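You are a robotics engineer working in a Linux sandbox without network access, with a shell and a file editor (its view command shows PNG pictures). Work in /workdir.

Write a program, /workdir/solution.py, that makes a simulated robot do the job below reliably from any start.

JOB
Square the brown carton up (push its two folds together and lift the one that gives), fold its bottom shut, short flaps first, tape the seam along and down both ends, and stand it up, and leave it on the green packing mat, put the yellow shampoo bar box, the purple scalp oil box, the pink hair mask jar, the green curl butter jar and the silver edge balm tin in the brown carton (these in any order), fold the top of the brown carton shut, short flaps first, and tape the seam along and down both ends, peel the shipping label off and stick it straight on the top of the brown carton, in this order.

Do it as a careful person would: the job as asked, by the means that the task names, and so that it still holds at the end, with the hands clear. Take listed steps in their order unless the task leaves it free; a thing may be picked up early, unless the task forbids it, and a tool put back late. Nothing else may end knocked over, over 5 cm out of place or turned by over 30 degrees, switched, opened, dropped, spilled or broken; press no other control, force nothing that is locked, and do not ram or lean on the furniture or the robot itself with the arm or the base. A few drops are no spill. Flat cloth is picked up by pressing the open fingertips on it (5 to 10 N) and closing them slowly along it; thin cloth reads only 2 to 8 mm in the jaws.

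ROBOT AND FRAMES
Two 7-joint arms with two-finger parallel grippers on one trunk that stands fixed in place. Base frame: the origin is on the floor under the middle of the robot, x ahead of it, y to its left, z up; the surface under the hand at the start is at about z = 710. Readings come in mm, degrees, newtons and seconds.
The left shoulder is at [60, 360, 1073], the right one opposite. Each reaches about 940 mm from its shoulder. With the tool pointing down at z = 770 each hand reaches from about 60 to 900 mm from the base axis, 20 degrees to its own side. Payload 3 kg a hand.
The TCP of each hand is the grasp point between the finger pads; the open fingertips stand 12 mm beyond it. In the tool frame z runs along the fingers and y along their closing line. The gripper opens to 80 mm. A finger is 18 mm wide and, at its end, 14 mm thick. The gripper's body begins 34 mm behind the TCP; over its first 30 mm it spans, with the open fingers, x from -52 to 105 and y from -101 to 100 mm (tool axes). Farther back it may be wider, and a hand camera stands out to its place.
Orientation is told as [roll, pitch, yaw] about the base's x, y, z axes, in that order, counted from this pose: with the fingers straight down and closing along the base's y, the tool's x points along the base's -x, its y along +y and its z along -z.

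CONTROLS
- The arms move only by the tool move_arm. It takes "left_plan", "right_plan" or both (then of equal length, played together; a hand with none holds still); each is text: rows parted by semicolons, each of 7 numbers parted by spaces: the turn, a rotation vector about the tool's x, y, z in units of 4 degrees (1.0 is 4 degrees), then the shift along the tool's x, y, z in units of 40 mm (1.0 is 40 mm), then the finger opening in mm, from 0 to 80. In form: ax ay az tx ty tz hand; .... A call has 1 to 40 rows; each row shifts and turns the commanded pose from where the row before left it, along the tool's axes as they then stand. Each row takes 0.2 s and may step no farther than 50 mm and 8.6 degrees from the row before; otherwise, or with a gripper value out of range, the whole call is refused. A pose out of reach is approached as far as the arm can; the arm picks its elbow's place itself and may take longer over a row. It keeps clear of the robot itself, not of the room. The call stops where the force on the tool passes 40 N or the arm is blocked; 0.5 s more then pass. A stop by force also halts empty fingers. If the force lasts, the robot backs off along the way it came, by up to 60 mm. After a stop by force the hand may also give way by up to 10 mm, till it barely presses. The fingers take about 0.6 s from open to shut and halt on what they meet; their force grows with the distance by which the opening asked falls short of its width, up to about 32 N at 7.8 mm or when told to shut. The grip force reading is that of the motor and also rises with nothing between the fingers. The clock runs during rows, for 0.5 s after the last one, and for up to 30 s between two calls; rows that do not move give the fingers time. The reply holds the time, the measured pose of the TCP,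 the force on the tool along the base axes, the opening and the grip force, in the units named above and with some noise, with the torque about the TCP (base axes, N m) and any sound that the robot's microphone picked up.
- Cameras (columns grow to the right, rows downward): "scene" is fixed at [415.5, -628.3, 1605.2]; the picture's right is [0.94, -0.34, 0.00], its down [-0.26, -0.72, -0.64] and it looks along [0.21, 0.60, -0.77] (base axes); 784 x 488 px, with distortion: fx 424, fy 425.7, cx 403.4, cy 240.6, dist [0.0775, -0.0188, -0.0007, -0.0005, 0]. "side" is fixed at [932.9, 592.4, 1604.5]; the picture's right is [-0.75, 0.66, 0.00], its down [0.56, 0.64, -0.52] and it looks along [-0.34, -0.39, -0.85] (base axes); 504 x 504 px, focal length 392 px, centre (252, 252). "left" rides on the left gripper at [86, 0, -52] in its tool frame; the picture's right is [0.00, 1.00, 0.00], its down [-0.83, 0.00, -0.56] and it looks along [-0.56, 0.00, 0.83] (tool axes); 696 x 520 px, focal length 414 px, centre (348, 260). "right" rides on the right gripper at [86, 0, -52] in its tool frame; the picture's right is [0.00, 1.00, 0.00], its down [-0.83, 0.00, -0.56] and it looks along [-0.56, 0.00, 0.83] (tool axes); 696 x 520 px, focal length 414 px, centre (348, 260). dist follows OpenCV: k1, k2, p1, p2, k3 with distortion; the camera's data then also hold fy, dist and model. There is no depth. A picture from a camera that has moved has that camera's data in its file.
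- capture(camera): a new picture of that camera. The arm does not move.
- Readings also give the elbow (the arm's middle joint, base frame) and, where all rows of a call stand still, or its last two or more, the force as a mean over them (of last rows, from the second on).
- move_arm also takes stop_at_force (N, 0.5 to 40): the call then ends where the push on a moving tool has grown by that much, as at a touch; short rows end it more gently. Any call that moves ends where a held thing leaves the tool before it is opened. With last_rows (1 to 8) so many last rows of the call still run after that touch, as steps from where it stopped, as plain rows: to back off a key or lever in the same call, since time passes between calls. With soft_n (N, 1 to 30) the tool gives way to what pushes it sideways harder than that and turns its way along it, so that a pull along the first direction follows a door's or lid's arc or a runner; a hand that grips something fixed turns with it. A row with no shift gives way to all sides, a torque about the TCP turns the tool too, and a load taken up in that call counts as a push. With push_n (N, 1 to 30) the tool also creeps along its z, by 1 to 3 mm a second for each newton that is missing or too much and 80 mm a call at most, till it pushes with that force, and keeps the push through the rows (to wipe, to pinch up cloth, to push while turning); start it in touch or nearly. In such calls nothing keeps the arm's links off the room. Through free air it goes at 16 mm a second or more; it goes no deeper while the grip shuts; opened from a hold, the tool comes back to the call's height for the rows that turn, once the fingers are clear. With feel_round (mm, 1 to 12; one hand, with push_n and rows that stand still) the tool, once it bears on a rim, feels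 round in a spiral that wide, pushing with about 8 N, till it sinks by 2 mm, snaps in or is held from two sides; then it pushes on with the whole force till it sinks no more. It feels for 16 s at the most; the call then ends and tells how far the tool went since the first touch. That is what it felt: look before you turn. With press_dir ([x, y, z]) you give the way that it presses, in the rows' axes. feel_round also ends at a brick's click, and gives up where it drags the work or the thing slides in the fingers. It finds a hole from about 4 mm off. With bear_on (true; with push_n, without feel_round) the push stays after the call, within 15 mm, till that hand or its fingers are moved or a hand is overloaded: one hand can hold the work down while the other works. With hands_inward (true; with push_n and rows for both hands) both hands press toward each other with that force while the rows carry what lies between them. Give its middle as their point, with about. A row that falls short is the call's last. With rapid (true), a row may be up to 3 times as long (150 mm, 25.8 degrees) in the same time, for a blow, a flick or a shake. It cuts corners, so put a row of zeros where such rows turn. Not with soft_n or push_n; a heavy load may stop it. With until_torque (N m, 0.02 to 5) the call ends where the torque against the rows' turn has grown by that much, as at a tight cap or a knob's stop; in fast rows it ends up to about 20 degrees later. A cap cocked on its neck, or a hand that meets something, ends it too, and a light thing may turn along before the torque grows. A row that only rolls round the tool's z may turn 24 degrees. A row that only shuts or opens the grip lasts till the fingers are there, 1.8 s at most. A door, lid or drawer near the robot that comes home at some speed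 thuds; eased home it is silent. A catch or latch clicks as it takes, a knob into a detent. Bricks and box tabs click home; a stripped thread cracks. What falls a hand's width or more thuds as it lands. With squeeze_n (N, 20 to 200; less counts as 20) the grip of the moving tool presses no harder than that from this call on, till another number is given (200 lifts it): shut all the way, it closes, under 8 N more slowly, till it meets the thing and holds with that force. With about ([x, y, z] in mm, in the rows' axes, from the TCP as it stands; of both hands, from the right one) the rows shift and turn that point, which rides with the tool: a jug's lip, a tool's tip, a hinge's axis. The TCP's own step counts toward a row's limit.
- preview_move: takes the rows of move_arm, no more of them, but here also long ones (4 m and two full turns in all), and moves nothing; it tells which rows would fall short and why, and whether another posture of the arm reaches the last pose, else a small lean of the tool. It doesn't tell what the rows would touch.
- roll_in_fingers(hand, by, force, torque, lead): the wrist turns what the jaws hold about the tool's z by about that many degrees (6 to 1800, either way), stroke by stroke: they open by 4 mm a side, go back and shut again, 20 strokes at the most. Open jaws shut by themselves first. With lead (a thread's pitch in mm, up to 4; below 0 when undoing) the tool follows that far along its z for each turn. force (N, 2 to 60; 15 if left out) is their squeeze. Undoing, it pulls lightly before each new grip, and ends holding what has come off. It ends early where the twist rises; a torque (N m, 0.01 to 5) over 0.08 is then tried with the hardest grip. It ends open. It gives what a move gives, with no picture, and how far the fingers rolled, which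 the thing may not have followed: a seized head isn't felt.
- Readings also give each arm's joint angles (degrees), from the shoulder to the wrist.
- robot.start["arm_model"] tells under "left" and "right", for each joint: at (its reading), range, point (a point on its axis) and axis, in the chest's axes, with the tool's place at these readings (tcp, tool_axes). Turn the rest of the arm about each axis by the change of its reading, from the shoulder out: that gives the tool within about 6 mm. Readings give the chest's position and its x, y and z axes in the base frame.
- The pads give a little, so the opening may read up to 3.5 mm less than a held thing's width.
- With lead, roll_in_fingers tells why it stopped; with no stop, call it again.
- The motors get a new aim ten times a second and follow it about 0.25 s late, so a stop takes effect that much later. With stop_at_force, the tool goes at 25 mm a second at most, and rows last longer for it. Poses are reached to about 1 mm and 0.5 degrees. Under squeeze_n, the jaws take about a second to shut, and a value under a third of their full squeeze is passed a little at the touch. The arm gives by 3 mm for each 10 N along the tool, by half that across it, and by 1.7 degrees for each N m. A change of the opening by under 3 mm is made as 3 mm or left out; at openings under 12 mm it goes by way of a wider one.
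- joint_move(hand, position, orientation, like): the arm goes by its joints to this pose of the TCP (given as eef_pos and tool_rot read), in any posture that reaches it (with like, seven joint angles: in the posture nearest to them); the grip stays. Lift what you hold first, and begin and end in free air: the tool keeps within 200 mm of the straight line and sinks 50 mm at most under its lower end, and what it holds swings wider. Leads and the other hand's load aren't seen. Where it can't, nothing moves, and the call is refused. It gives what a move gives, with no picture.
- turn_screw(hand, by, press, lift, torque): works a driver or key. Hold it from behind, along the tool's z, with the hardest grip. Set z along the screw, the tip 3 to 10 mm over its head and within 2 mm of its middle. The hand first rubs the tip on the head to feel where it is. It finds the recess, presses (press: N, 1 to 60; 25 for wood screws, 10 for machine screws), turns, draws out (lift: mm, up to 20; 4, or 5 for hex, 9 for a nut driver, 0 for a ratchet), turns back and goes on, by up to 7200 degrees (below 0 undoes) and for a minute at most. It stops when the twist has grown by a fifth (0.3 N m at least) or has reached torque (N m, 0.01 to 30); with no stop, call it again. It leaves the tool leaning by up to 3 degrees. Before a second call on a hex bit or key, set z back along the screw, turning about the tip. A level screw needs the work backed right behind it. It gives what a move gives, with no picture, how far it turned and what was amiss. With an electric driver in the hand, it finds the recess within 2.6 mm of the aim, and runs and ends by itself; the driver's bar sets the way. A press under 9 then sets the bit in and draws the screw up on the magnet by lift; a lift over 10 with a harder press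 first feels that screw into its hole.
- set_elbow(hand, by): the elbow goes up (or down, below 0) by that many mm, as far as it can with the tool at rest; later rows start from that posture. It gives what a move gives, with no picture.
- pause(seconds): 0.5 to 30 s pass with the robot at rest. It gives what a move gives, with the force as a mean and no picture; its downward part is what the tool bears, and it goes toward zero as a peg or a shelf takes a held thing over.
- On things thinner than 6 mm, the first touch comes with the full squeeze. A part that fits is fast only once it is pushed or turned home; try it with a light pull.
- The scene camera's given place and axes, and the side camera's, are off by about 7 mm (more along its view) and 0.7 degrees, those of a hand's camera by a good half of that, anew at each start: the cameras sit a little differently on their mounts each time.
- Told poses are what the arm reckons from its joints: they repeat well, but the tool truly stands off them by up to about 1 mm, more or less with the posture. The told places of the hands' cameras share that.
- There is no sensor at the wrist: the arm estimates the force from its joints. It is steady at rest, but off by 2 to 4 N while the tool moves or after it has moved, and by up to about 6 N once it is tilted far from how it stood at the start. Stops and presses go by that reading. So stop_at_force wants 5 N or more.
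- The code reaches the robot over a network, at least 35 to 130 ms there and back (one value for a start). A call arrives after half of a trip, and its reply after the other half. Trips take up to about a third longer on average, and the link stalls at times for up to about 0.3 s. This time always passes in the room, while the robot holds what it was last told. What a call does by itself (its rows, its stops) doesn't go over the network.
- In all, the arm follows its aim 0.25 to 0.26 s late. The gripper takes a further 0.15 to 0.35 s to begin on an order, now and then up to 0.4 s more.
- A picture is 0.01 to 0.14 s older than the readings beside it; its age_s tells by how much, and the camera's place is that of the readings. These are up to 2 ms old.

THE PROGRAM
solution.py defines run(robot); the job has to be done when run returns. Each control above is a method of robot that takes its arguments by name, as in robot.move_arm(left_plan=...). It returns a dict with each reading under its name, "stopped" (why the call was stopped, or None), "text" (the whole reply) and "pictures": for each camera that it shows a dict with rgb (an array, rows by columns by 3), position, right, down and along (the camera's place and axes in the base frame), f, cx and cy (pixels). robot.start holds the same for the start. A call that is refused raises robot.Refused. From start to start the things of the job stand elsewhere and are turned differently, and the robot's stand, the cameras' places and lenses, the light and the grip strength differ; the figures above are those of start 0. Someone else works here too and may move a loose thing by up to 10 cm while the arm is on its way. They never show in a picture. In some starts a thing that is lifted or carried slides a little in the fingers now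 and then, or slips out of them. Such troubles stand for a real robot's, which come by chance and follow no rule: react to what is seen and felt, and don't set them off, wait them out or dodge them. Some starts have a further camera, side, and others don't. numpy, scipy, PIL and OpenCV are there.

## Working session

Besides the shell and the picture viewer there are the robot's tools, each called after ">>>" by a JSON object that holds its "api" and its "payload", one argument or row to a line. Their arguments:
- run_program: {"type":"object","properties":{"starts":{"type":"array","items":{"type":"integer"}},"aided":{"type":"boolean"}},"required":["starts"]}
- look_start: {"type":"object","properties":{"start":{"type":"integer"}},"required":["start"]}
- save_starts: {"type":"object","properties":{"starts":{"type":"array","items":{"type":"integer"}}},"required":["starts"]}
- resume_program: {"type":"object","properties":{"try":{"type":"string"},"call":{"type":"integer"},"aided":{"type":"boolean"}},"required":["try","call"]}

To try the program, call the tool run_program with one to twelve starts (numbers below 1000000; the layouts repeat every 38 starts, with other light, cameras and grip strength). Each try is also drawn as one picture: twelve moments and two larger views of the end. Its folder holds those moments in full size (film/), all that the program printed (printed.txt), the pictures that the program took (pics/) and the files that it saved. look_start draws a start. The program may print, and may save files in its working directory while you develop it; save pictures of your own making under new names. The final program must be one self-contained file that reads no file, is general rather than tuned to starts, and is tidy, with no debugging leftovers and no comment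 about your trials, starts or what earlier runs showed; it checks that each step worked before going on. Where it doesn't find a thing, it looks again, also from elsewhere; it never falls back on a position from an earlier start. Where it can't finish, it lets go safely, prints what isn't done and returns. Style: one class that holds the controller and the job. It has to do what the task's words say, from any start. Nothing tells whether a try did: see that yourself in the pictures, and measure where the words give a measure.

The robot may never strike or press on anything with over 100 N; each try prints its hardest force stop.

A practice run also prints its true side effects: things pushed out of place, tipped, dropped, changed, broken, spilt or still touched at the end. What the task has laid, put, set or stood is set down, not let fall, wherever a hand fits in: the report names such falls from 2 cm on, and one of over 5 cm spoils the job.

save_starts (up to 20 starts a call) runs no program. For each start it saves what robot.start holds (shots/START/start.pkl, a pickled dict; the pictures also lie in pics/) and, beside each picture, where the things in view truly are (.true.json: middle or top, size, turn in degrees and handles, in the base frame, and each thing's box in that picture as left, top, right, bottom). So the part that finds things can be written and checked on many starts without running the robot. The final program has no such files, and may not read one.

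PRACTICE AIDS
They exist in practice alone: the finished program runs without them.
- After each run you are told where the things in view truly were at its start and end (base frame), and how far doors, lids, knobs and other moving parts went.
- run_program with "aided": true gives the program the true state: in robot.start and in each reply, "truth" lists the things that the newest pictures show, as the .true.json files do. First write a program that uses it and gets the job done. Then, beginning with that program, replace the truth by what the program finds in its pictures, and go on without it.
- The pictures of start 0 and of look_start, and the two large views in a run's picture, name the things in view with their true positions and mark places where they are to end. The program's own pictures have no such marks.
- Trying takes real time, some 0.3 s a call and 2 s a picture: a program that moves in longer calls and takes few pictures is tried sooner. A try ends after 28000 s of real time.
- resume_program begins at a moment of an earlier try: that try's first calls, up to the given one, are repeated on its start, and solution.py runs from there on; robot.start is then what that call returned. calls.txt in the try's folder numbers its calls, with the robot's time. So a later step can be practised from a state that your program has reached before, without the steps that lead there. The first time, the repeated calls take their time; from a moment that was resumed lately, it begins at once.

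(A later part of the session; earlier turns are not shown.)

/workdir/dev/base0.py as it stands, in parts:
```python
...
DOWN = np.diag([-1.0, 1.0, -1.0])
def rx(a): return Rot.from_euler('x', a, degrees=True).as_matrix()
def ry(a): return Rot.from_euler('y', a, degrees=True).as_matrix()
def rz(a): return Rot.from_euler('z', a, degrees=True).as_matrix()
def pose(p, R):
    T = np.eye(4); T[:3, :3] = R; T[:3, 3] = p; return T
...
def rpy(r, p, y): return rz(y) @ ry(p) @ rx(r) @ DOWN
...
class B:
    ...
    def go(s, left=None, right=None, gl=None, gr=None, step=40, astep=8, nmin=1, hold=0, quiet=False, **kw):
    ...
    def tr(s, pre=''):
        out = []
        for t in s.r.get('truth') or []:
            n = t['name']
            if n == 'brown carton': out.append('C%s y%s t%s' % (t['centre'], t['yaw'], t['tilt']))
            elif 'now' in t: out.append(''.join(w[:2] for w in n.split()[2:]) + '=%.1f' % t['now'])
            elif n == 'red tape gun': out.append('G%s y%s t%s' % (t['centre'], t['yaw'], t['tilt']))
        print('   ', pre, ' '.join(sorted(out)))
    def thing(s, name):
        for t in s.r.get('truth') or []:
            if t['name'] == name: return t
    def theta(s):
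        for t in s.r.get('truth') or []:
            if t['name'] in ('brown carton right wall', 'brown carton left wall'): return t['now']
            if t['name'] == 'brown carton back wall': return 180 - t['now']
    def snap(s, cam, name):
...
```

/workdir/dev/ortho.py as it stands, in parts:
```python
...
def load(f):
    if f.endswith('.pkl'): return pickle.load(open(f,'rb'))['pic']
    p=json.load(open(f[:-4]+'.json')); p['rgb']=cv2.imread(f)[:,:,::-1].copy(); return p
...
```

```bash
cd /workdir; cat > dev/e6.py <<'EOF'
def run(robot):
    b = B(robot); b.grip = {'left': 40, 'right': 40}
    def tip(C, y, z, tilt, yaw, side):
        Rm = rx(-side * tilt) @ rz(yaw) @ DOWN
        half = 9 if yaw else 14
        inner = rx(-side * tilt) @ [0, -side * half, -12]
        return C @ pose(np.array([0, y, z]) - inner, Rm)
    C = pose([675, 122, 712], rz(5))
    b.cmd = {'left': tip(C, 96, 0.7, 0, -90, 1), 'right': tip(C, -246, 20, 0, 90, -1)}
    def rep(n):
        c = b.thing('brown carton')
        print('  ', n, 'theta', b.theta(), c['centre'], c['tilt'], b.r['left_force'], b.r['right_force'], b.r['left_eef_pos'], b.r['right_eef_pos'])
    def at(th, d):
        a = np.radians(th)
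        b.go(left=tip(C, 105 + 3.5 * np.sin(a) - d, 0.7, 0, -90, 1), right=tip(C, -105 - 150 * np.cos(a) - 3.5 * np.sin(a) + d, 150 * np.sin(a) - 3.5 * np.cos(a) + 1.5, 0, 90, -1), step=6, quiet=True)
        rep((th, d))
    for th, d in ((12, 6), (16, 4), (22, 2), (30, 1), (38, 1), (45, 1), (45, 0), (45, -1), (45, -3), (45, -6), (45, -12)):
        at(th, d)
    b.r = robot.pause(seconds=5); rep('wait')
    b.snap('right', 'r1'); b.snap('left', 'l1'); b.snap('scene', 'c1'); b.snap('side', 's1'); b.tr()
EOF
cat dev/base0.py dev/e6.py > solution.py
```

```text
(no output)
```

>>> {"api": "resume_program", "payload": {
  "try": "007_start0",
  "call": 12,
  "aided": true
}}

```text
start 0: the program ran to its end; ended at 34 s after 16 calls; force stops 0; side effects: none; picture: runs/008_start0/film.png
truly, at the start (base frame, mm): brown carton middle [675.0, 123.0, 714.0], turned -85.0 degrees; green packing mat top [660.0, 55.0, 712.0], turned -90.0 degrees; yellow shampoo bar box middle [687.0, 489.0, 725.0], turned -23.0 degrees; brown carton inside top [631.0, 119.0, 790.0], turned -85.0 degrees; purple scalp oil box middle [729.0, 384.0, 727.0], turned -65.0 degrees; pink hair mask jar middle [592.0, 341.0, 731.0], turned 34.0 degrees; green curl butter jar middle [403.0, 332.0, 731.0], turned 111.0 degrees; silver edge balm tin middle [920.0, 211.0, 724.0], turned 70.0 degrees; shipping label middle [706.0, -417.0, 785.0], turned -95.0 degrees; brown carton back bottom flap middle [600.0, -34.0, 723.0], turned to 0.0 degrees (shut 90.0, open 0.0); brown carton right bottom flap middle [607.0, -64.0, 716.0], turned to -0.0 degrees (shut 90.0, open 0.0); brown carton back wall middle [689.0, -26.0, 723.0], turned to 178.0 degrees (shut 90.0, open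 0.0); brown carton front bottom flap middle [586.0, 115.0, 714.0], turned to 0.0 degrees (shut 90.0, open 0.0); brown carton right wall middle [692.0, -56.0, 716.0], turned to 2.0 degrees (shut 90.0, open 0.0); brown carton left bottom flap middle [588.0, 146.0, 720.0], turned to 0.0 degrees (shut 90.0, open 0.0); red tape gun middle [620.0, -250.0, 739.0], turned 0.0 degrees
truly, at the end (base frame, mm): brown carton middle [674.0, 131.0, 714.0], turned -85.0 degrees; yellow shampoo bar box middle [687.0, 489.0, 725.0], turned -23.0 degrees; purple scalp oil box middle [729.0, 384.0, 727.0], turned -65.0 degrees; pink hair mask jar middle [592.0, 341.0, 731.0], turned 34.0 degrees; green curl butter jar middle [403.0, 332.0, 731.0], turned 111.0 degrees; silver edge balm tin middle [920.0, 211.0, 724.0], turned 70.0 degrees; shipping label middle [706.0, -417.0, 785.0], turned -95.0 degrees; brown carton left wall middle [671.0, 164.0, 736.0], turned to 13.8 degrees (shut 90.0, open 0.0); brown carton right wall middle [689.0, -47.0, 732.0], turned to 13.8 degrees (shut 90.0, open 0.0); brown carton left bottom flap middle [586.0, 157.0, 736.0], turned to 0.0 degrees (shut 90.0, open 0.0); brown carton left top flap middle [756.0, 171.0, 736.0], turned to 0.0 degrees (shut 90.0, open 0.0); brown carton back wall middle [686.0, -14.0, 753.0], turned to 166.2 degrees (shut 90.0, open 0.0); brown carton right top flap middle [773.0, -39.0, 732.0], turned to -0.0 degrees (shut 90.0, open 0.0); brown carton right bottom flap middle [604.0, -53.0, 732.0], turned to -0.0 degrees (shut 90.0, open 0.0); brown carton front bottom flap middle [585.0, 124.0, 714.0], turned to 0.1 degrees (shut 90.0, open 0.0); brown carton front top flap middle [762.0, 139.0, 714.0], turned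 to 0.1 degrees (shut 90.0, open 0.0)
truly, parts that move: brown carton back bottom flap turns from 90 (shut) to 0 (open) degrees: 0 at the start, 0 to 0 on the way, 0 at the end; brown carton right bottom flap turns from 90 (shut) to 0 (open) degrees: -0 at the start, -0 to -0 on the way, -0 at the end; brown carton back wall turns from 90 (shut) to 0 (open) degrees: 178 at the start, 132.2 to 178 on the way, 166.2 at the end; brown carton front bottom flap turns from 90 (shut) to 0 (open) degrees: 0 at the start, 0 to 0.1 on the way, 0.1 at the end; brown carton right wall turns from 90 (shut) to 0 (open) degrees: 2 at the start, 2 to 47.9 on the way, 13.8 at the end; brown carton left bottom flap turns from 90 (shut) to 0 (open) degrees: 0 at the start, 0 to 0 on the way, 0 at the end; brown carton right top flap turns from 90 (shut) to 0 (open) degrees: -0 at the start, -0 to -0 on the way, -0 at the end; brown carton back top flap turns from 90 (shut) to 0 (open) degrees: 0 at the start, 0 to 0 on the way, 0 at the end
   (12, 6) theta 12.4 [676.0, 120.0, 714.0] 0 [-1.2, 24.3, 4.6] [0.7, -24.7, 0.1] [666.1, 233.2, 724.9] [699.3, -139.0, 754.2]
   (16, 4) theta 16.6 [676.0, 120.0, 714.0] 0 [-1.2, 22.5, 4.8] [2.2, -19.6, 3.1] [666.1, 233.4, 724.8] [699.0, -136.5, 764.6]
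   (22, 2) theta 22.9 [676.0, 120.0, 714.0] 0 [0.3, 18.1, 3.7] [0.4, -18.2, 3.8] [665.7, 233.6, 724.8] [698.1, -131.6, 780.3]
   (30, 1) theta 31.4 [676.0, 120.0, 714.0] 0 [-0.2, 15.0, 1.9] [1.5, -13.8, 4.6] [665.6, 234.0, 724.7] [697.1, -122.1, 800.5]
   (38, 1) theta 40.0 [675.0, 119.0, 714.0] 0 [0.0, 14.4, 1.6] [0.8, -12.3, 6.1] [665.2, 234.0, 724.5] [695.7, -110.0, 818.7]
   (45, 1) theta 47.8 [675.0, 118.0, 714.0] 0 [-0.4, 12.4, 1.5] [0.2, -10.1, 5.2] [664.9, 233.7, 724.2] [695.3, -96.7, 833.2]
   (45, 0) theta 47.9 [675.0, 118.0, 714.0] 0 [-1.3, 11.1, 1.8] [-0.3, -8.7, 4.9] [665.0, 233.6, 724.2] [695.4, -96.8, 832.7]
   (45, -1) theta 47.9 [675.0, 118.0, 714.0] 0 [0.2, 8.4, 1.2] [0.1, -7.0, 4.0] [664.7, 233.3, 724.2] [694.9, -97.5, 832.7]
   (45, -3) theta 44.0 [674.0, 122.0, 714.0] 0 [0.2, 2.1, -0.4] [-0.6, -3.3, -0.8] [664.7, 237.7, 724.2] [692.6, -100.0, 826.2]
   (45, -6) theta 31.6 [674.0, 129.0, 723.0] 5 [-0.2, 1.9, 0.0] [0.2, -1.2, -1.9] [664.4, 243.9, 725.3] [694.7, -104.9, 828.5]
   (45, -12) theta 13.8 [674.0, 131.0, 714.0] 0 [0.1, 0.2, -0.5] [0.1, -0.5, -1.7] [663.6, 249.0, 725.3] [695.5, -111.0, 829.1]
   wait theta 13.8 [674.0, 131.0, 714.0] 0 [0.1, 0.2, -0.6] [0.0, -0.6, -1.7] [663.6, 249.1, 725.3] [695.4, -111.1, 828.9]
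snap r1 real 1.8
snap l1 real 1.0
snap c1 real 1.6
snap s1 real 1.3
     C[674.0, 131.0, 714.0] y-85.0 t0 bawa=166.2 frbofl=0.1 frtofl=0.1 lebofl=0.0 letofl=0.0 lewa=13.8 ribofl=-0.0 ritofl=-0.0 riwa=13.8
```

```bash
cd /workdir; cat > dev/e7.py <<'EOF'
def run(robot):
    b = B(robot); b.grip = {'left': 40, 'right': 40}
    def tip(C, y, z, tilt, yaw, side, up=0):
        Rm = rx(-side * tilt) @ rz(yaw) @ DOWN
        inner = rx(-side * tilt) @ [0, -side * 9, -12 + up]
        return C @ pose(np.array([0, y, z]) - inner, Rm)
    C = pose([675, 122, 712], rz(5))
    b.cmd = {'left': tip(C, 96, 0.7, 0, -90, 1), 'right': tip(C, -246, 20, 0, 90, -1)}
    def rep(n):
        c = b.thing('brown carton')
        print('  ', n, 'theta', b.theta(), c and c['centre'], c and c['tilt'], b.r['left_force'], b.r['right_force'], b.r['left_eef_pos'], b.r['right_eef_pos'])
    def at(th, psi, d, lam, rho=0):
        p = np.radians(psi); a = np.radians(th - psi)
        A = np.array([-105 + 3.5 * np.sin(p) * 0, 3.5])
        D = A + 210 * np.array([np.cos(p), np.sin(p)]); Bp = A + 150 * np.array([-np.cos(a), np.sin(a)])
        e = 3.5 * np.sin(min(np.radians(th), np.pi / 2)) - d
        b.go(left=tip(C, D[0] + e, D[1], lam, -90, 1, 3 + min(psi, 4)), right=tip(C, Bp[0] - e, Bp[1], rho, 90, -1, 7), step=8, quiet=True)
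        rep((th, psi, d))
    for a in ((14, 0, 5, 0), (22, 0, 2, 0), (32, 0, 1, 0), (45, 6, 1, 5), (60, 15, 1, 10), (75, 25, 0, 15), (90, 35, 0, 20), (100, 40, 0, 24), (110, 45, 0, 28), (120, 50, 0, 32)):
        at(*a)
    b.snap('scene', 'c0'); b.snap('side', 's0')
    for a in ((110, 45, 0, 32), (100, 35, 0, 32), (95, 25, 0, 32), (90, 15, 0, 34), (85, 8, 0, 34), (80, 4, -5, 30), (78, 4, -15, 30)):
        at(*a)
    b.snap('right', 'r1'); b.snap('left', 'l1'); b.snap('scene', 'c1'); b.snap('side', 's1'); b.tr()
EOF
cat dev/base0.py dev/e7.py > solution.py
```

```text
(no output)
```

>>> {"api": "resume_program", "payload": {
  "try": "007_start0",
  "call": 12,
  "aided": true
}}

```text
start 0: the program ran to its end; ended at 39 s after 23 calls; force stops 0; side effects: pk carton right is still touched; picture: runs/009_start0/film.png
truly, at the start (base frame, mm): brown carton middle [675.0, 123.0, 714.0], turned -85.0 degrees; green packing mat top [660.0, 55.0, 712.0], turned -90.0 degrees; yellow shampoo bar box middle [687.0, 489.0, 725.0], turned -23.0 degrees; brown carton inside top [631.0, 119.0, 790.0], turned -85.0 degrees; purple scalp oil box middle [729.0, 384.0, 727.0], turned -65.0 degrees; pink hair mask jar middle [592.0, 341.0, 731.0], turned 34.0 degrees; green curl butter jar middle [403.0, 332.0, 731.0], turned 111.0 degrees; silver edge balm tin middle [920.0, 211.0, 724.0], turned 70.0 degrees; shipping label middle [706.0, -417.0, 785.0], turned -95.0 degrees; brown carton back bottom flap middle [600.0, -34.0, 723.0], turned to 0.0 degrees (shut 90.0, open 0.0); brown carton right bottom flap middle [607.0, -64.0, 716.0], turned to -0.0 degrees (shut 90.0, open 0.0); brown carton back wall middle [689.0, -26.0, 723.0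], turned to 178.0 degrees (shut 90.0, open 0.0); brown carton front bottom flap middle [586.0, 115.0, 714.0], turned to 0.0 degrees (shut 90.0, open 0.0); brown carton right wall middle [692.0, -56.0, 716.0], turned to 2.0 degrees (shut 90.0, open 0.0); brown carton left bottom flap middle [588.0, 146.0, 720.0], turned to 0.0 degrees (shut 90.0, open 0.0); red tape gun middle [620.0, -250.0, 739.0], turned 0.0 degrees
truly, at the end (base frame, mm): brown carton middle [675.0, 120.0, 714.0], turned -85.0 degrees; yellow shampoo bar box middle [687.0, 489.0, 725.0], turned -23.0 degrees; purple scalp oil box middle [729.0, 384.0, 727.0], turned -65.0 degrees; pink hair mask jar middle [592.0, 341.0, 731.0], turned 34.0 degrees; green curl butter jar middle [403.0, 332.0, 731.0], turned 111.0 degrees; silver edge balm tin middle [920.0, 211.0, 724.0], turned 70.0 degrees; shipping label middle [706.0, -417.0, 785.0], turned -95.0 degrees; brown carton left wall middle [669.0, 199.0, 786.0], turned to 68.4 degrees (shut 90.0, open 0.0); brown carton right wall middle [687.0, -14.0, 785.0], turned to 68.4 degrees (shut 90.0, open 0.0); brown carton left top flap middle [753.0, 206.0, 786.0], turned to 0.0 degrees (shut 90.0, open 0.0); brown carton left bottom flap middle [584.0, 191.0, 786.0], turned to 0.0 degrees (shut 90.0, open 0.0); brown carton back wall middle [680.0, 65.0, 857.0], turned to 111.6 degrees (shut 90.0, open 0.0); brown carton right top flap middle [772.0, -7.0, 785.0], turned to -0.0 degrees (shut 90.0, open 0.0); brown carton right bottom flap middle [602.0, -21.0, 785.0], turned to -0.0 degrees (shut 90.0, open 0.0); brown carton back top flap middle [769.0, 73.0, 857.0], turned to 0.0 degrees (shut 90.0, open 0.0); brown carton back bottom flap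 middle [592.0, 57.0, 857.0], turned to 0.0 degrees (shut 90.0, open 0.0)
truly, parts that move: brown carton back bottom flap turns from 90 (shut) to 0 (open) degrees: 0 at the start, 0 to 0 on the way, 0 at the end; brown carton right bottom flap turns from 90 (shut) to 0 (open) degrees: -0 at the start, -0 to -0 on the way, -0 at the end; brown carton back wall turns from 90 (shut) to 0 (open) degrees: 178 at the start, 59 to 178 on the way, 111.6 at the end; brown carton front bottom flap turns from 90 (shut) to 0 (open) degrees: 0 at the start, 0 to 0 on the way, 0 at the end; brown carton right wall turns from 90 (shut) to 0 (open) degrees: 2 at the start, 2 to 121 on the way, 68.4 at the end; brown carton left bottom flap turns from 90 (shut) to 0 (open) degrees: 0 at the start, 0 to 0 on the way, 0 at the end; brown carton left wall turns from 90 (shut) to 0 (open) degrees: 8.4 at the start, 8.4 to 121 on the way, 68.4 at the end; brown carton left top flap turns from 90 (shut) to 0 (open) degrees: 0 at the start, 0 to 0 on the way, 0 at the end
   (14, 0, 5) theta 13.6 [676.0, 120.0, 714.0] 0 [-0.6, 24.1, 4.3] [0.8, -23.5, 0.3] [666.3, 232.9, 724.9] [698.8, -138.7, 757.1]
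   (22, 0, 2) theta 22.3 [676.0, 120.0, 714.0] 0 [0.0, 17.1, 3.2] [1.0, -18.9, 4.5] [665.9, 233.7, 724.8] [698.0, -132.3, 778.8]
   (32, 0, 1) theta 32.7 [676.0, 120.0, 714.0] 0 [-0.8, 15.3, 3.0] [-0.8, -15.9, 7.0] [665.8, 234.2, 724.6] [697.2, -120.2, 803.2]
   (45, 6, 1) theta 45.0 [675.0, 119.0, 722.0] 5 [0.6, 13.9, -1.9] [-1.2, -15.3, 8.3] [664.8, 233.8, 741.0] [696.4, -109.4, 819.1]
   (60, 15, 1) theta 62.2 [676.0, 115.0, 739.0] 14 [-0.3, 12.8, 0.1] [0.4, -8.6, 5.0] [666.0, 228.0, 774.0] [695.0, -97.3, 830.8]
   (75, 25, 0) theta 78.8 [676.0, 107.0, 756.0] 24 [0.8, 6.2, -0.3] [0.4, -5.4, 1.9] [666.5, 214.0, 806.5] [693.3, -86.4, 837.6]
   (90, 35, 0) theta 90.9 [676.0, 101.0, 772.0] 33 [0.4, 3.4, -1.9] [-1.0, -2.0, -0.3] [667.2, 200.4, 837.6] [691.8, -78.9, 841.1]
   (100, 40, 0) theta 100.3 [677.0, 94.0, 780.0] 38 [0.2, 3.4, -1.1] [-1.5, -1.3, -2.1] [668.5, 189.4, 852.0] [691.4, -70.1, 850.9]
   (110, 45, 0) theta 110.7 [678.0, 87.0, 787.0] 43 [0.5, 2.6, -1.7] [-0.4, -1.8, -1.8] [668.8, 177.3, 864.4] [690.8, -58.5, 856.7]
   (120, 50, 0) theta 121.0 [678.0, 80.0, 792.0] 48 [0.7, 2.8, -1.6] [1.0, -0.7, 2.4] [670.4, 163.1, 876.1] [689.9, -46.8, 862.4]
snap c0 real 1.5
snap s0 real 0.8
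   (110, 45, 0) theta 111.0 [677.0, 87.0, 785.0] 43 [1.3, 1.2, 0.7] [1.6, -0.7, 0.6] [668.8, 176.7, 863.1] [690.9, -57.9, 857.0]
   (100, 35, 0) theta 99.6 [677.0, 102.0, 772.0] 34 [0.3, 1.8, -0.1] [1.7, -0.4, 0.1] [669.0, 203.0, 835.9] [691.0, -58.2, 856.8]
   (95, 25, 0) theta 94.4 [677.0, 111.0, 756.0] 24 [0.0, 2.1, -0.1] [-0.3, -2.1, -0.6] [667.4, 220.9, 803.7] [690.0, -46.0, 861.7]
   (90, 15, 0) theta 89.3 [676.0, 117.0, 739.0] 13 [0.3, 1.1, -0.1] [0.3, -1.2, -2.5] [666.2, 233.3, 768.8] [688.8, -34.0, 866.3]
   (85, 8, 0) theta 84.0 [676.0, 119.0, 725.0] 6 [1.2, 2.7, -0.5] [0.0, -1.2, -1.5] [665.7, 239.0, 743.5] [688.4, -28.6, 867.0]
   (80, 4, -5) theta 74.6 [675.0, 119.0, 714.0] 0 [1.0, 0.6, 0.2] [0.1, -0.2, -1.1] [665.8, 245.6, 730.1] [689.1, -36.5, 866.7]
   (78, 4, -15) theta 68.4 [675.0, 120.0, 714.0] 0 [0.3, 1.0, -0.2] [0.3, -1.0, -0.9] [664.2, 255.2, 730.3] [690.1, -51.3, 865.2]
snap r1 real 1.1
snap l1 real 0.9
snap c1 real 1.4
snap s1 real 0.8
     C[675.0, 120.0, 714.0] y-85.0 t0 babofl=0.0 batofl=0.0 bawa=111.6 lebofl=0.0 letofl=0.0 lewa=68.4 ribofl=-0.0 ritofl=-0.0 riwa=68.4
```

```bash
cd /workdir; cat runs/009_start0/calls.txt | tail -26 | head -14; cat > dev/e8.py <<'EOF'
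def run(robot):
    b = B(robot); b.grip = {'left': 40, 'right': 40}
    def tip(C, y, z, tilt, yaw, side, up=0):
        Rm = rx(-side * tilt) @ rz(yaw) @ DOWN
        inner = rx(-side * tilt) @ [0, -side * 9, -12 + up]
        return C @ pose(np.array([0, y, z]) - inner, Rm)
    C = pose([675, 122, 712], rz(5))
    def rep(n):
        c = b.thing('brown carton')
        print('  ', n, 'theta', b.theta(), c and c['centre'], c and c['tilt'], b.r['left_force'], b.r['right_force'], b.r['left_eef_pos'], b.r['right_eef_pos'])
    def at(th, psi, d, lam, rho=0):
        p = np.radians(psi); a = np.radians(th - psi)
        A = np.array([-105 + 3.5 * np.sin(p) * 0, 3.5])
        D = A + 210 * np.array([np.cos(p), np.sin(p)]); Bp = A + 150 * np.array([-np.cos(a), np.sin(a)])
        e = 3.5 * np.sin(min(np.radians(th), np.pi / 2)) - d
        b.go(left=tip(C, D[0] + e, D[1], lam, -90, 1, 3 + min(psi, 4)), right=tip(C, Bp[0] - e, Bp[1], rho, 90, -1, 7), step=10, quiet=True)
        rep((th, psi, d))
    for a in ((130, 55, 0, 36, 10), (140, 60, 0, 40, 18), (150, 65, 0, 45, 25)):
        at(*a)
    b.snap('scene', 'c0')
    b.r = robot.pause(seconds=5); rep('wait')
    for a in ((135, 55, 0, 40, 15), (120, 45, 0, 36, 5), (110, 33, 0, 34), (102, 20, 0, 34), (96, 10, 0, 34), (92, 6, -2, 34), (88, 6, -8, 32), (80, 6, -20, 30), (70, 6, -25, 30)):
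        at(*a)
    b.r = robot.pause(seconds=10); rep('wait')
    b.snap('scene', 'c1'); b.tr()
EOF
cat dev/base0.py dev/e8.py > solution.py
```

```text
10 15.2 s move_arm
11 15.3 s capture
12 15.5 s capture
13 16.6 s move_arm
14 17.8 s move_arm
15 19.2 s move_arm
16 20.4 s move_arm
17 21.9 s move_arm
18 23.5 s move_arm
19 25.1 s move_arm
20 26.4 s move_arm
21 27.6 s move_arm
22 28.8 s move_arm
23 28.9 s capture
```

>>> {"api": "resume_program", "payload": {
  "try": "009_start0",
  "call": 22,
  "aided": true
}}

```text
start 0: the program ran to its end; ended at 61 s after 16 calls; force stops 1, the hardest at 52 N; side effects: none; picture: runs/010_start0/film.png
truly, at the start (base frame, mm): brown carton middle [675.0, 123.0, 714.0], turned -85.0 degrees; green packing mat top [660.0, 55.0, 712.0], turned -90.0 degrees; yellow shampoo bar box middle [687.0, 489.0, 725.0], turned -23.0 degrees; brown carton inside top [631.0, 119.0, 790.0], turned -85.0 degrees; purple scalp oil box middle [729.0, 384.0, 727.0], turned -65.0 degrees; pink hair mask jar middle [592.0, 341.0, 731.0], turned 34.0 degrees; green curl butter jar middle [403.0, 332.0, 731.0], turned 111.0 degrees; silver edge balm tin middle [920.0, 211.0, 724.0], turned 70.0 degrees; shipping label middle [706.0, -417.0, 785.0], turned -95.0 degrees; brown carton back bottom flap middle [600.0, -34.0, 723.0], turned to 0.0 degrees (shut 90.0, open 0.0); brown carton right bottom flap middle [607.0, -64.0, 716.0], turned to -0.0 degrees (shut 90.0, open 0.0); brown carton back wall middle [689.0, -26.0, 723.0], turned to 178.0 degrees (shut 90.0, open 0.0); brown carton front bottom flap middle [586.0, 115.0, 714.0], turned to 0.0 degrees (shut 90.0, open 0.0); brown carton right wall middle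 [692.0, -56.0, 716.0], turned to 2.0 degrees (shut 90.0, open 0.0); brown carton left bottom flap middle [588.0, 146.0, 720.0], turned to 0.0 degrees (shut 90.0, open 0.0); red tape gun middle [620.0, -250.0, 739.0], turned 0.0 degrees
truly, at the end (base frame, mm): brown carton middle [676.0, 127.0, 714.0], turned -85.0 degrees; green packing mat top [660.0, 55.0, 712.0], turned -90.0 degrees; yellow shampoo bar box middle [687.0, 489.0, 725.0], turned -23.0 degrees; purple scalp oil box middle [729.0, 384.0, 727.0], turned -65.0 degrees; pink hair mask jar middle [592.0, 341.0, 731.0], turned 34.0 degrees; green curl butter jar middle [403.0, 332.0, 731.0], turned 111.0 degrees; silver edge balm tin middle [920.0, 211.0, 724.0], turned 70.0 degrees; shipping label middle [706.0, -417.0, 785.0], turned -95.0 degrees; brown carton left wall middle [670.0, 196.0, 782.0], turned to 60.5 degrees (shut 90.0, open 0.0); brown carton right wall middle [690.0, -16.0, 780.0], turned to 60.5 degrees (shut 90.0, open 0.0); brown carton left top flap middle [755.0, 204.0, 782.0], turned to 0.0 degrees (shut 90.0, open 0.0); brown carton left bottom flap middle [585.0, 189.0, 782.0], turned to 0.0 degrees (shut 90.0, open 0.0); brown carton right bottom flap middle [605.0, -24.0, 780.0], turned to -0.0 degrees (shut 90.0, open 0.0); brown carton right top flap middle [774.0, -8.0, 780.0], turned to -0.0 degrees (shut 90.0, open 0.0); brown carton back wall middle [683.0, 54.0, 848.0], turned to 119.5 degrees (shut 90.0, open 0.0); brown carton back bottom flap middle [595.0, 45.0, 848.0], turned to 0.0 degrees (shut 90.0, open 0.0)
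truly, parts that move: brown carton back bottom flap turns from 90 (shut) to 0 (open) degrees: 0 at the start, 0 to 0 on the way, 0 at the end; brown carton right bottom flap turns from 90 (shut) to 0 (open) degrees: -0 at the start, -0 to -0 on the way, -0 at the end; brown carton back wall turns from 90 (shut) to 0 (open) degrees: 178 at the start, 45 to 178 on the way, 119.5 at the end; brown carton front bottom flap turns from 90 (shut) to 0 (open) degrees: 0 at the start, 0 to 0 on the way, 0 at the end; brown carton right wall turns from 90 (shut) to 0 (open) degrees: 2 at the start, 2 to 135 on the way, 60.5 at the end; brown carton left bottom flap turns from 90 (shut) to 0 (open) degrees: 0 at the start, 0 to 0 on the way, 0 at the end; brown carton left wall turns from 90 (shut) to 0 (open) degrees: 8.4 at the start, 8.4 to 135 on the way, 60.5 at the end; brown carton left top flap turns from 90 (shut) to 0 (open) degrees: 0 at the start, 0 to 0 on the way, 0 at the end
0.4, -0.3, -0.1] [672.5, 151.6, 886.1] [688.9, -34.2, 863.5]
   (140, 60, 0) theta 135.0 [681.0, 76.0, 804.0] 59 [-1.1, 16.1, 1.8] [1.1, -16.3, -6.6] [675.4, 143.9, 897.6] [689.6, -28.9, 862.5]
go left [675.2 119.2 903. ] err [ 5.3 20.5  2.1] a2.1 F [0.0, 4.5, 5.0] op 40.0 q [ -30   39   47  112   28   32 -100] stopped in row 3 (right hand): the force on the tool passed its limit at 52 N (the readings are from after the stop); the commanded pose is now the measured one real 1.4 t 32.1
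go right [686.5  -9.3 865.7] err [  6.8 -22.4  -6.4] a3.3 F [0.1, -1.3, -1.7] op 40.0 q [  5  43  22  94   9  40 -80] stopped in row 3 (right hand): the force on the tool passed its limit at 52 N (the readings are from after the stop); the commanded pose is now the measured one real 1.4 t 32.1
   (150, 65, 0) theta 134.9 [686.0, 80.0, 807.0] 64 [0.0, 4.5, 5.0] [0.1, -1.3, -1.7] [680.5, 139.7, 905.1] [693.3, -31.7, 859.3]
snap c0 real 1.9
   wait theta 135.0 [685.0, 80.0, 807.0] 64 [0.2, 3.7, 1.0] [-1.4, -0.8, -0.8] [679.5, 140.5, 905.2] [692.6, -30.7, 859.9]
   (135, 55, 0) theta 132.7 [681.0, 88.0, 801.0] 57 [3.2, 12.5, 14.8] [0.6, -0.7, -0.7] [674.5, 158.7, 892.4] [687.1, -21.0, 867.9]
   (120, 45, 0) theta 117.8 [680.0, 96.0, 787.0] 45 [3.6, 21.3, 19.9] [-1.8, -4.2, 8.0] [671.1, 184.0, 865.7] [687.9, -34.5, 867.8]
   (110, 33, 0) theta 108.6 [678.0, 105.0, 768.0] 31 [0.9, 15.6, 9.3] [-4.6, -4.3, 11.3] [667.0, 208.4, 826.9] [688.7, -28.4, 872.2]
   (102, 20, 0) theta 101.5 [677.0, 113.0, 745.0] 18 [0.8, 12.3, 3.3] [-2.8, -3.4, 12.6] [663.3, 226.3, 782.0] [687.2, -14.7, 875.8]
   (96, 10, 0) theta 94.6 [676.0, 116.0, 728.0] 8 [0.8, 9.6, 1.6] [-4.7, -7.5, 24.6] [662.1, 235.0, 746.0] [687.0, -6.8, 876.5]
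   (92, 6, -2) theta 91.2 [677.0, 117.0, 722.0] 5 [-1.5, 4.2, -0.2] [-1.6, -4.4, 22.6] [663.1, 237.9, 735.3] [687.5, -7.8, 876.5]
   (88, 6, -8) theta 80.0 [677.0, 117.0, 714.0] 0 [0.1, -0.5, -0.9] [-1.2, -3.4, 19.5] [664.3, 246.2, 736.8] [689.1, -24.4, 874.2]
   (80, 6, -20) theta 63.2 [676.0, 125.0, 714.0] 0 [1.4, 0.7, -0.5] [-0.4, -1.7, 2.6] [664.2, 257.7, 737.7] [690.7, -57.6, 860.0]
   (70, 6, -25) theta 60.5 [676.0, 127.0, 714.0] 0 [1.0, -0.7, -0.1] [-1.5, 2.3, -2.1] [664.0, 262.5, 737.9] [692.1, -84.2, 852.9]
   wait theta 60.5 [676.0, 127.0, 714.0] 0 [1.1, -1.0, 0.1] [-1.7, 1.5, -1.6] [664.1, 262.6, 737.8] [692.0, -84.2, 852.1]
snap c1 real 1.7
     C[676.0, 127.0, 714.0] y-85.0 t0 babofl=0.0 bawa=119.5 lebofl=0.0 letofl=0.0 lewa=60.5 ribofl=-0.0 ritofl=-0.0 riwa=60.5
```

```bash
cd /workdir; python3 - <<'EOF'
s=open('dev/e8.py').read()
i=s.index("    for a in ((130")
s=s[:i]+'''    at(130, 55, 0, 36, 10); at(134, 57, 0, 38, 14)
    b.r = robot.pause(seconds=3); rep('wait')
    for a in ((125, 50, -1, 36, 5), (115, 42, -1, 34), (108, 34, -1, 34), (102, 26, -1, 34), (97, 18, -1, 34), (93, 11, -1, 34), (90, 6, -2, 34)):
        at(*a)
    b.go(left=pose([0, 10, 0], np.eye(3)) @ b.cmd['left'], quiet=True); rep('l')
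    for k in range(3):
        b.go(right=pose([0, -22, -2], np.eye(3)) @ b.cmd['right'], quiet=True, step=8); rep('r')
    b.r = robot.pause(seconds=5); rep('wait')
    b.snap('scene', 'c1'); b.tr()
'''
open('dev/e8.py','w').write(s)
EOF
cat dev/base0.py dev/e8.py > solution.py
```

```text
(no output)
```

>>> {"api": "resume_program", "payload": {
  "try": "009_start0",
  "call": 22,
  "aided": true
}}

```text
start 0: the program ran to its end; ended at 53 s after 16 calls; force stops 0; side effects: none; picture: runs/011_start0/film.png
truly, at the start (base frame, mm): brown carton middle [675.0, 123.0, 714.0], turned -85.0 degrees; green packing mat top [660.0, 55.0, 712.0], turned -90.0 degrees; yellow shampoo bar box middle [687.0, 489.0, 725.0], turned -23.0 degrees; brown carton inside top [631.0, 119.0, 790.0], turned -85.0 degrees; purple scalp oil box middle [729.0, 384.0, 727.0], turned -65.0 degrees; pink hair mask jar middle [592.0, 341.0, 731.0], turned 34.0 degrees; green curl butter jar middle [403.0, 332.0, 731.0], turned 111.0 degrees; silver edge balm tin middle [920.0, 211.0, 724.0], turned 70.0 degrees; shipping label middle [706.0, -417.0, 785.0], turned -95.0 degrees; brown carton back bottom flap middle [600.0, -34.0, 723.0], turned to 0.0 degrees (shut 90.0, open 0.0); brown carton right bottom flap middle [607.0, -64.0, 716.0], turned to -0.0 degrees (shut 90.0, open 0.0); brown carton back wall middle [689.0, -26.0, 723.0], turned to 178.0 degrees (shut 90.0, open 0.0); brown carton front bottom flap middle [586.0, 115.0, 714.0], turned to 0.0 degrees (shut 90.0, open 0.0); brown carton right wall middle [692.0, -56.0, 716.0], turned to 2.0 degrees (shut 90.0, open 0.0); brown carton left bottom flap middle [588.0, 146.0, 720.0],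 turned to 0.0 degrees (shut 90.0, open 0.0); red tape gun middle [620.0, -250.0, 739.0], turned 0.0 degrees
truly, at the end (base frame, mm): brown carton middle [676.0, 112.0, 714.0], turned -85.0 degrees; green packing mat top [660.0, 55.0, 712.0], turned -90.0 degrees; yellow shampoo bar box middle [687.0, 489.0, 725.0], turned -23.0 degrees; brown carton inside top [631.0, 109.0, 790.0], turned -85.0 degrees; purple scalp oil box middle [729.0, 384.0, 727.0], turned -65.0 degrees; pink hair mask jar middle [592.0, 341.0, 731.0], turned 34.0 degrees; green curl butter jar middle [403.0, 332.0, 731.0], turned 111.0 degrees; silver edge balm tin middle [920.0, 211.0, 724.0], turned 70.0 degrees; shipping label middle [706.0, -417.0, 785.0], turned -95.0 degrees; brown carton left wall middle [667.0, 215.0, 791.0], turned to 87.0 degrees (shut 90.0, open 0.0); brown carton left top flap middle [752.0, 222.0, 791.0], turned to 0.0 degrees (shut 90.0, open 0.0); brown carton left bottom flap middle [582.0, 208.0, 791.0], turned to 0.0 degrees (shut 90.0, open 0.0); brown carton right wall middle [685.0, 2.0, 791.0], turned to 87.0 degrees (shut 90.0, open 0.0); brown carton right bottom flap middle [600.0, -5.0, 790.0], turned to -0.0 degrees (shut 90.0, open 0.0); brown carton right top flap middle [770.0, 9.0, 790.0], turned to -0.0 degrees (shut 90.0, open 0.0); brown carton front top flap middle [764.0, 120.0, 714.0], turned to -0.0 degrees (shut 90.0, open 0.0)
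truly, parts that move: brown carton back bottom flap turns from 90 (shut) to 0 (open) degrees: 0 at the start, 0 to 0 on the way, 0 at the end; brown carton right bottom flap turns from 90 (shut) to 0 (open) degrees: -0 at the start, -0 to -0 on the way, -0 at the end; brown carton back wall turns from 90 (shut) to 0 (open) degrees: 178 at the start, 45.3 to 178 on the way, 93 at the end; brown carton front bottom flap turns from 90 (shut) to 0 (open) degrees: 0 at the start, 0 to 0 on the way, 0 at the end; brown carton right wall turns from 90 (shut) to 0 (open) degrees: 2 at the start, 2 to 134.7 on the way, 87 at the end; brown carton left bottom flap turns from 90 (shut) to 0 (open) degrees: 0 at the start, 0 to 0 on the way, 0 at the end; brown carton left wall turns from 90 (shut) to 0 (open) degrees: 121 at the start, 86.5 to 134.7 on the way, 87 at the end; brown carton left top flap turns from 90 (shut) to 0 (open) degrees: 0 at the start, 0 to 0 on the way, 0 at the end
   (130, 55, 0) theta 130.7 [679.0, 75.0, 797.0] 53 [0.6, 2.7, -0.6] [0.1, -0.5, 1.3] [672.1, 151.7, 886.0] [688.4, -33.4, 863.8]
   (134, 57, 0) theta 134.7 [679.0, 72.0, 800.0] 56 [0.9, 3.0, -1.7] [-1.3, -1.6, -1.4] [673.1, 145.7, 890.5] [687.5, -29.7, 863.5]
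   wait theta 134.6 [679.0, 73.0, 799.0] 56 [0.7, 2.8, -1.3] [-1.1, -1.7, -1.5] [673.1, 145.9, 890.4] [688.0, -29.8, 863.6]
   (125, 50, -1) theta 124.4 [678.0, 84.0, 791.0] 48 [1.7, 1.9, -0.3] [-2.2, -0.7, -1.5] [671.4, 167.1, 874.6] [688.8, -35.1, 864.2]
   (115, 42, -1) theta 114.6 [677.0, 94.0, 781.0] 40 [0.8, 0.7, 0.2] [-0.7, -1.2, -1.4] [669.0, 186.8, 854.8] [688.7, -39.6, 864.1]
   (108, 34, -1) theta 106.8 [676.0, 104.0, 770.0] 33 [0.8, 1.5, -0.3] [-0.7, -1.8, -1.0] [667.8, 206.3, 831.7] [688.7, -37.5, 864.2]
   (102, 26, -1) theta 100.8 [676.0, 110.0, 757.0] 24 [0.8, 1.3, -1.5] [-0.2, 0.4, -2.2] [667.2, 220.6, 806.4] [688.1, -32.3, 865.4]
   (97, 18, -1) theta 96.0 [675.0, 115.0, 743.0] 16 [0.5, 0.6, -0.5] [-0.3, -1.1, -1.0] [665.6, 231.2, 778.8] [687.7, -24.1, 867.0]
   (93, 11, -1) theta 86.5 [675.0, 112.0, 714.0] 0 [1.1, 0.6, -0.4] [-0.2, -0.7, -1.2] [665.5, 237.9, 754.2] [687.4, -16.1, 868.6]
   (90, 6, -2) theta 87.0 [676.0, 112.0, 714.0] 0 [0.3, 0.4, -0.2] [-0.5, -0.9, -1.2] [665.4, 241.3, 735.5] [686.6, -12.0, 869.1]
   l theta 87.0 [676.0, 112.0, 714.0] 0 [1.0, 1.2, 0.0] [-0.4, -1.0, -1.2] [665.0, 251.0, 735.7] [686.6, -12.4, 868.9]
   r theta 87.0 [676.0, 112.0, 714.0] 0 [0.9, 1.5, -0.2] [-0.9, -0.2, -1.7] [665.0, 251.1, 735.6] [687.1, -33.8, 867.5]
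   r theta 87.0 [676.0, 112.0, 714.0] 0 [0.9, 1.5, 0.0] [0.2, -1.6, -0.2] [665.0, 251.0, 735.7] [686.8, -56.4, 864.7]
   r theta 87.0 [676.0, 112.0, 714.0] 0 [0.9, 0.5, -0.3] [-1.1, -0.2, -0.4] [665.0, 251.1, 735.6] [686.4, -77.8, 863.5]
   wait theta 87.0 [676.0, 112.0, 714.0] 0 [0.9, 0.6, -0.2] [-1.1, -0.2, -0.4] [665.0, 251.1, 735.6] [686.4, -77.7, 863.2]
snap c1 real 1.7
     C[676.0, 112.0, 714.0] y-85.0 t0 frtofl=-0.0 lebofl=0.0 letofl=0.0 lewa=87.0 ribofl=-0.0 ritofl=-0.0 riwa=87.0
```

```bash
cd /workdir
cat > dev/kin.py <<'EOF'
import numpy as np, pickle
from scipy.spatial.transform import Rotation as Rot
def skew(a): return np.array([[0,-a[2],a[1]],[a[2],0,-a[0]],[-a[1],a[0],0]])
class Arm:
    def __init__(s, m, chest):
        s.at=np.array(m['at']); s.lo,s.hi=np.array(m['range']).T
        s.pt=np.array(m['point'])+chest; s.ax=np.array(m['axis']); s.ax/=np.linalg.norm(s.ax,axis=1)[:,None]
        s.K=[skew(a) for a in s.ax]; s.K2=[k@k for k in s.K]
        s.tcp=np.array(m['tcp'])+chest; s.R=Rot.from_matrix(np.array(m['tool_axes']).T).as_matrix()
    def fk(s,q):
        R=np.eye(3); t=np.zeros(3); P=np.zeros((7,3)); A=np.zeros((7,3))
        d=np.radians(q-s.at)
        for i in range(7):
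            P[i]=R@s.pt[i]+t; A[i]=R@s.ax[i]
            R=R@(np.eye(3)+np.sin(d[i])*s.K[i]+(1-np.cos(d[i]))*s.K2[i]); t=P[i]-R@s.pt[i]
        T=np.eye(4); T[:3,:3]=R@s.R; T[:3,3]=R@s.tcp+t
        return T,P,A
    def ik(s,T,q,ref=None,it=60,margin=4):
        q=np.array(q,float); mid=(s.lo+s.hi)/2; half=(s.hi-s.lo)/2
        for k in range(it):
            F,P,A=s.fk(q)
            e=np.r_[(T[:3,3]-F[:3,3])/300,Rot.from_matrix(T[:3,:3]@F[:3,:3].T).as_rotvec()]
            J=np.vstack([np.cross(A,F[:3,3]-P).T/300,A.T])
            n=np.linalg.norm(e)
            if n>0.4: e*=0.4/n
            g=-((q-mid)/half)**7*0.3
            if ref is not None: g=g+np.radians(ref-q)*0.05
            free=np.ones(7)
            for _ in range(3):
                Jf=J*free
                Ji=Jf.T@np.linalg.inv(Jf@Jf.T+1e-4*np.eye(6))
                dq=Ji@e+(np.eye(7)-Ji@Jf)@(g*free)*(k<it-8)
                qn=q+np.degrees(dq); bad=((qn<s.lo+margin)|(qn>s.hi-margin))&(free>0)
                if not bad.any(): break
                q=np.where(bad,np.clip(qn,s.lo+margin,s.hi-margin),q); free[bad]=0
            q=np.clip(q+np.degrees(dq)*free,s.lo+margin,s.hi-margin)
            if n<1e-3 and np.abs(dq).max()<3e-3: break
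        F,P,A=s.fk(q)
        return q,np.linalg.norm(T[:3,3]-F[:3,3]),np.degrees(Rot.from_matrix(T[:3,:3]@F[:3,:3].T).magnitude())
_s=pickle.load(open('/workdir/shots/0/start.pkl','rb'))
ARM={h:Arm(_s['arm_model'][h],np.array(_s['chest position'])) for h in ('left','right')}
EOF
python3 - <<'EOF'
import sys; sys.path.insert(0,'dev')
from kin import *; from base0 import *
a=ARM['left']
print(a.fk(np.array([-99.5, -39.8, 143.1, 140.1, 74.8, 23.4, -23.1]))[0])
print(a.fk(np.array([-30,39,47,112,28,32,-100.]))[0])
a=ARM['right']
for x in (500,600,700):
  for p in (0,-30,-45,-60,-75,-90):
    q,e,r=a.ik(pose([x,0,790],rpy(0,p,0)),a.at); print(x,p,np.round(q),round(e,1),round(r,1))
EOF
```

```text
[[-9.99998643e-01  1.23976787e-04 -1.64302472e-03  4.20442777e+02]
 [ 1.17859735e-04  9.99993064e-01  3.72261719e-03  1.49560136e+02]
 [ 1.64347484e-03  3.72241849e-03 -9.99991721e-01  7.22591054e+02]
 [ 0.00000000e+00  0.00000000e+00  0.00000000e+00  1.00000000e+00]]
[[-7.72528755e-02  9.95401153e-01  5.66439644e-02  6.79457760e+02]
 [ 7.27761854e-01  9.51317726e-02 -6.79199993e-01  1.44038630e+02]
 [-6.81465096e-01 -1.12468359e-02 -7.31764191e-01  9.02077639e+02]
 [ 0.00000000e+00  0.00000000e+00  0.00000000e+00  1.00000000e+00]]
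500 0 [ 34.  31.   4. 122.  -5.  27.  43.] 0.0 0.0
500 -30 [ 84.  41. -40. 134.  -4.  -5.  60.] 0.0 0.0
500 -45 [100.  56. -47. 135.  19. -16.  54.] 0.0 0.0
500 -60 [ -29.   86.   68.  136. -159.   96.  115.] 0.0 0.0
500 -75 [ -22.   81.   67.  134. -160.  103.  115.] 21.7 8.8
500 -90 [ -13.   76.   63.  132. -160.  112.  115.] 42.7 17.2
600 0 [ 31.  41.   3. 103.  -4.  36.  36.] 0.0 0.0
600 -30 [ 64.  44. -31. 118. -15.  -0.  60.] 0.0 0.0
600 -45 [ 84.  58. -46. 121.   7. -14.  57.] 0.0 0.0
600 -60 [ 94.  75. -51. 120.  30. -21.  53.] 0.0 0.0
600 -75 [ -21.   78.   64.  120. -160.   89.  115.] 16.1 7.3
600 -90 [ -13.   74.   60.  118. -160.   97.  115.] 36.9 16.6
700 0 [28. 54.  2. 77. -2. 48. 31.] 0.0 0.0
700 -30 [ 46.  51. -19.  98. -19.   9.  55.] 0.0 0.0
700 -45 [ 67.  62. -41. 103.  -4.  -8.  59.] 0.0 0.0
700 -60 [ 79.  79. -52. 103.  24. -17.  52.] 0.0 0.0
700 -75 [ 81.  93. -51.  88.  72. -25.  17.] 0.0 0.0
700 -90 [ 155.  -95. -118.  104.  160.   83.  115.] 12.1 4.6
```

```bash
cd /workdir; tail -3 runs/011_start0/calls.txt; cat > dev/e9.py <<'EOF'
def run(robot):
    b = B(robot); b.grip = {'left': 40, 'right': 40}
    C = pose([676, 112, 712], rz(5))
    def sh(h, d): return pose(d, np.eye(3)) @ b.cmd[h]
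    b.go(left=sh('left', [0, 40, 60]), right=sh('right', [0, -20, 60]), quiet=True)
    b.go(left=sh('left', [0, 0, 160]), right=sh('right', [-100, 0, 30]), quiet=True)
    b.go(left=C @ pose([0, 85, 230], rz(-90) @ DOWN), right=C @ pose([-150, -50, 230], DOWN), gl=60, gr=0)
    b.go(left=C @ pose([0, 85, 180], rz(-90) @ DOWN))
    b.go(left=C @ pose([0, 85, 166.5], rz(-90) @ DOWN), step=5); b.tr()
    def tipat(a, r, tilt, off=0):
        t = np.radians(a)
        p = np.array([-51, -50, 153.5]) + r * np.array([-np.cos(t), 0, -np.sin(t)]) + (3.5 + off) * np.array([-np.sin(t), 0, np.cos(t)])
        R = ry(-tilt) @ DOWN
        return C @ pose(p - R @ [-9, 0, 12], R)
    b.go(right=tipat(0, 35, 0, 30))
    b.snap('right', 'r0')
    for amax in (45, 90, 110, 135):
        for a in range(15, amax + 1, 15) if amax == 45 else list(range(45, amax - 4, 15)) + [amax]:
            b.go(right=tipat(a, 35, np.clip(a * 0.4 - 6, 0, 48)), step=6, quiet=True)
            f = b.thing('brown carton back bottom flap')
            print(a, f and f['now'], b.theta(), b.r['right_force'], b.r['left_force'], b.r['right_eef_pos'])
            if b.r['stopped']: return
        for a in list(range(amax - 25, 0, -25)) + [0]:
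            b.go(right=tipat(a, 35, np.clip(a * 0.4 - 6, 0, 48), 2), step=10, quiet=True)
            f = b.thing('brown carton back bottom flap')
            print('   back', a, f and f['now'])
        b.snap('right', 'r%d' % amax); b.tr()
    b.snap('scene', 'c1'); b.tr()
EOF
cat dev/base0.py dev/e9.py > solution.py
```

```text
36 47.4 s move_arm
37 53.0 s pause
38 53.1 s capture
```

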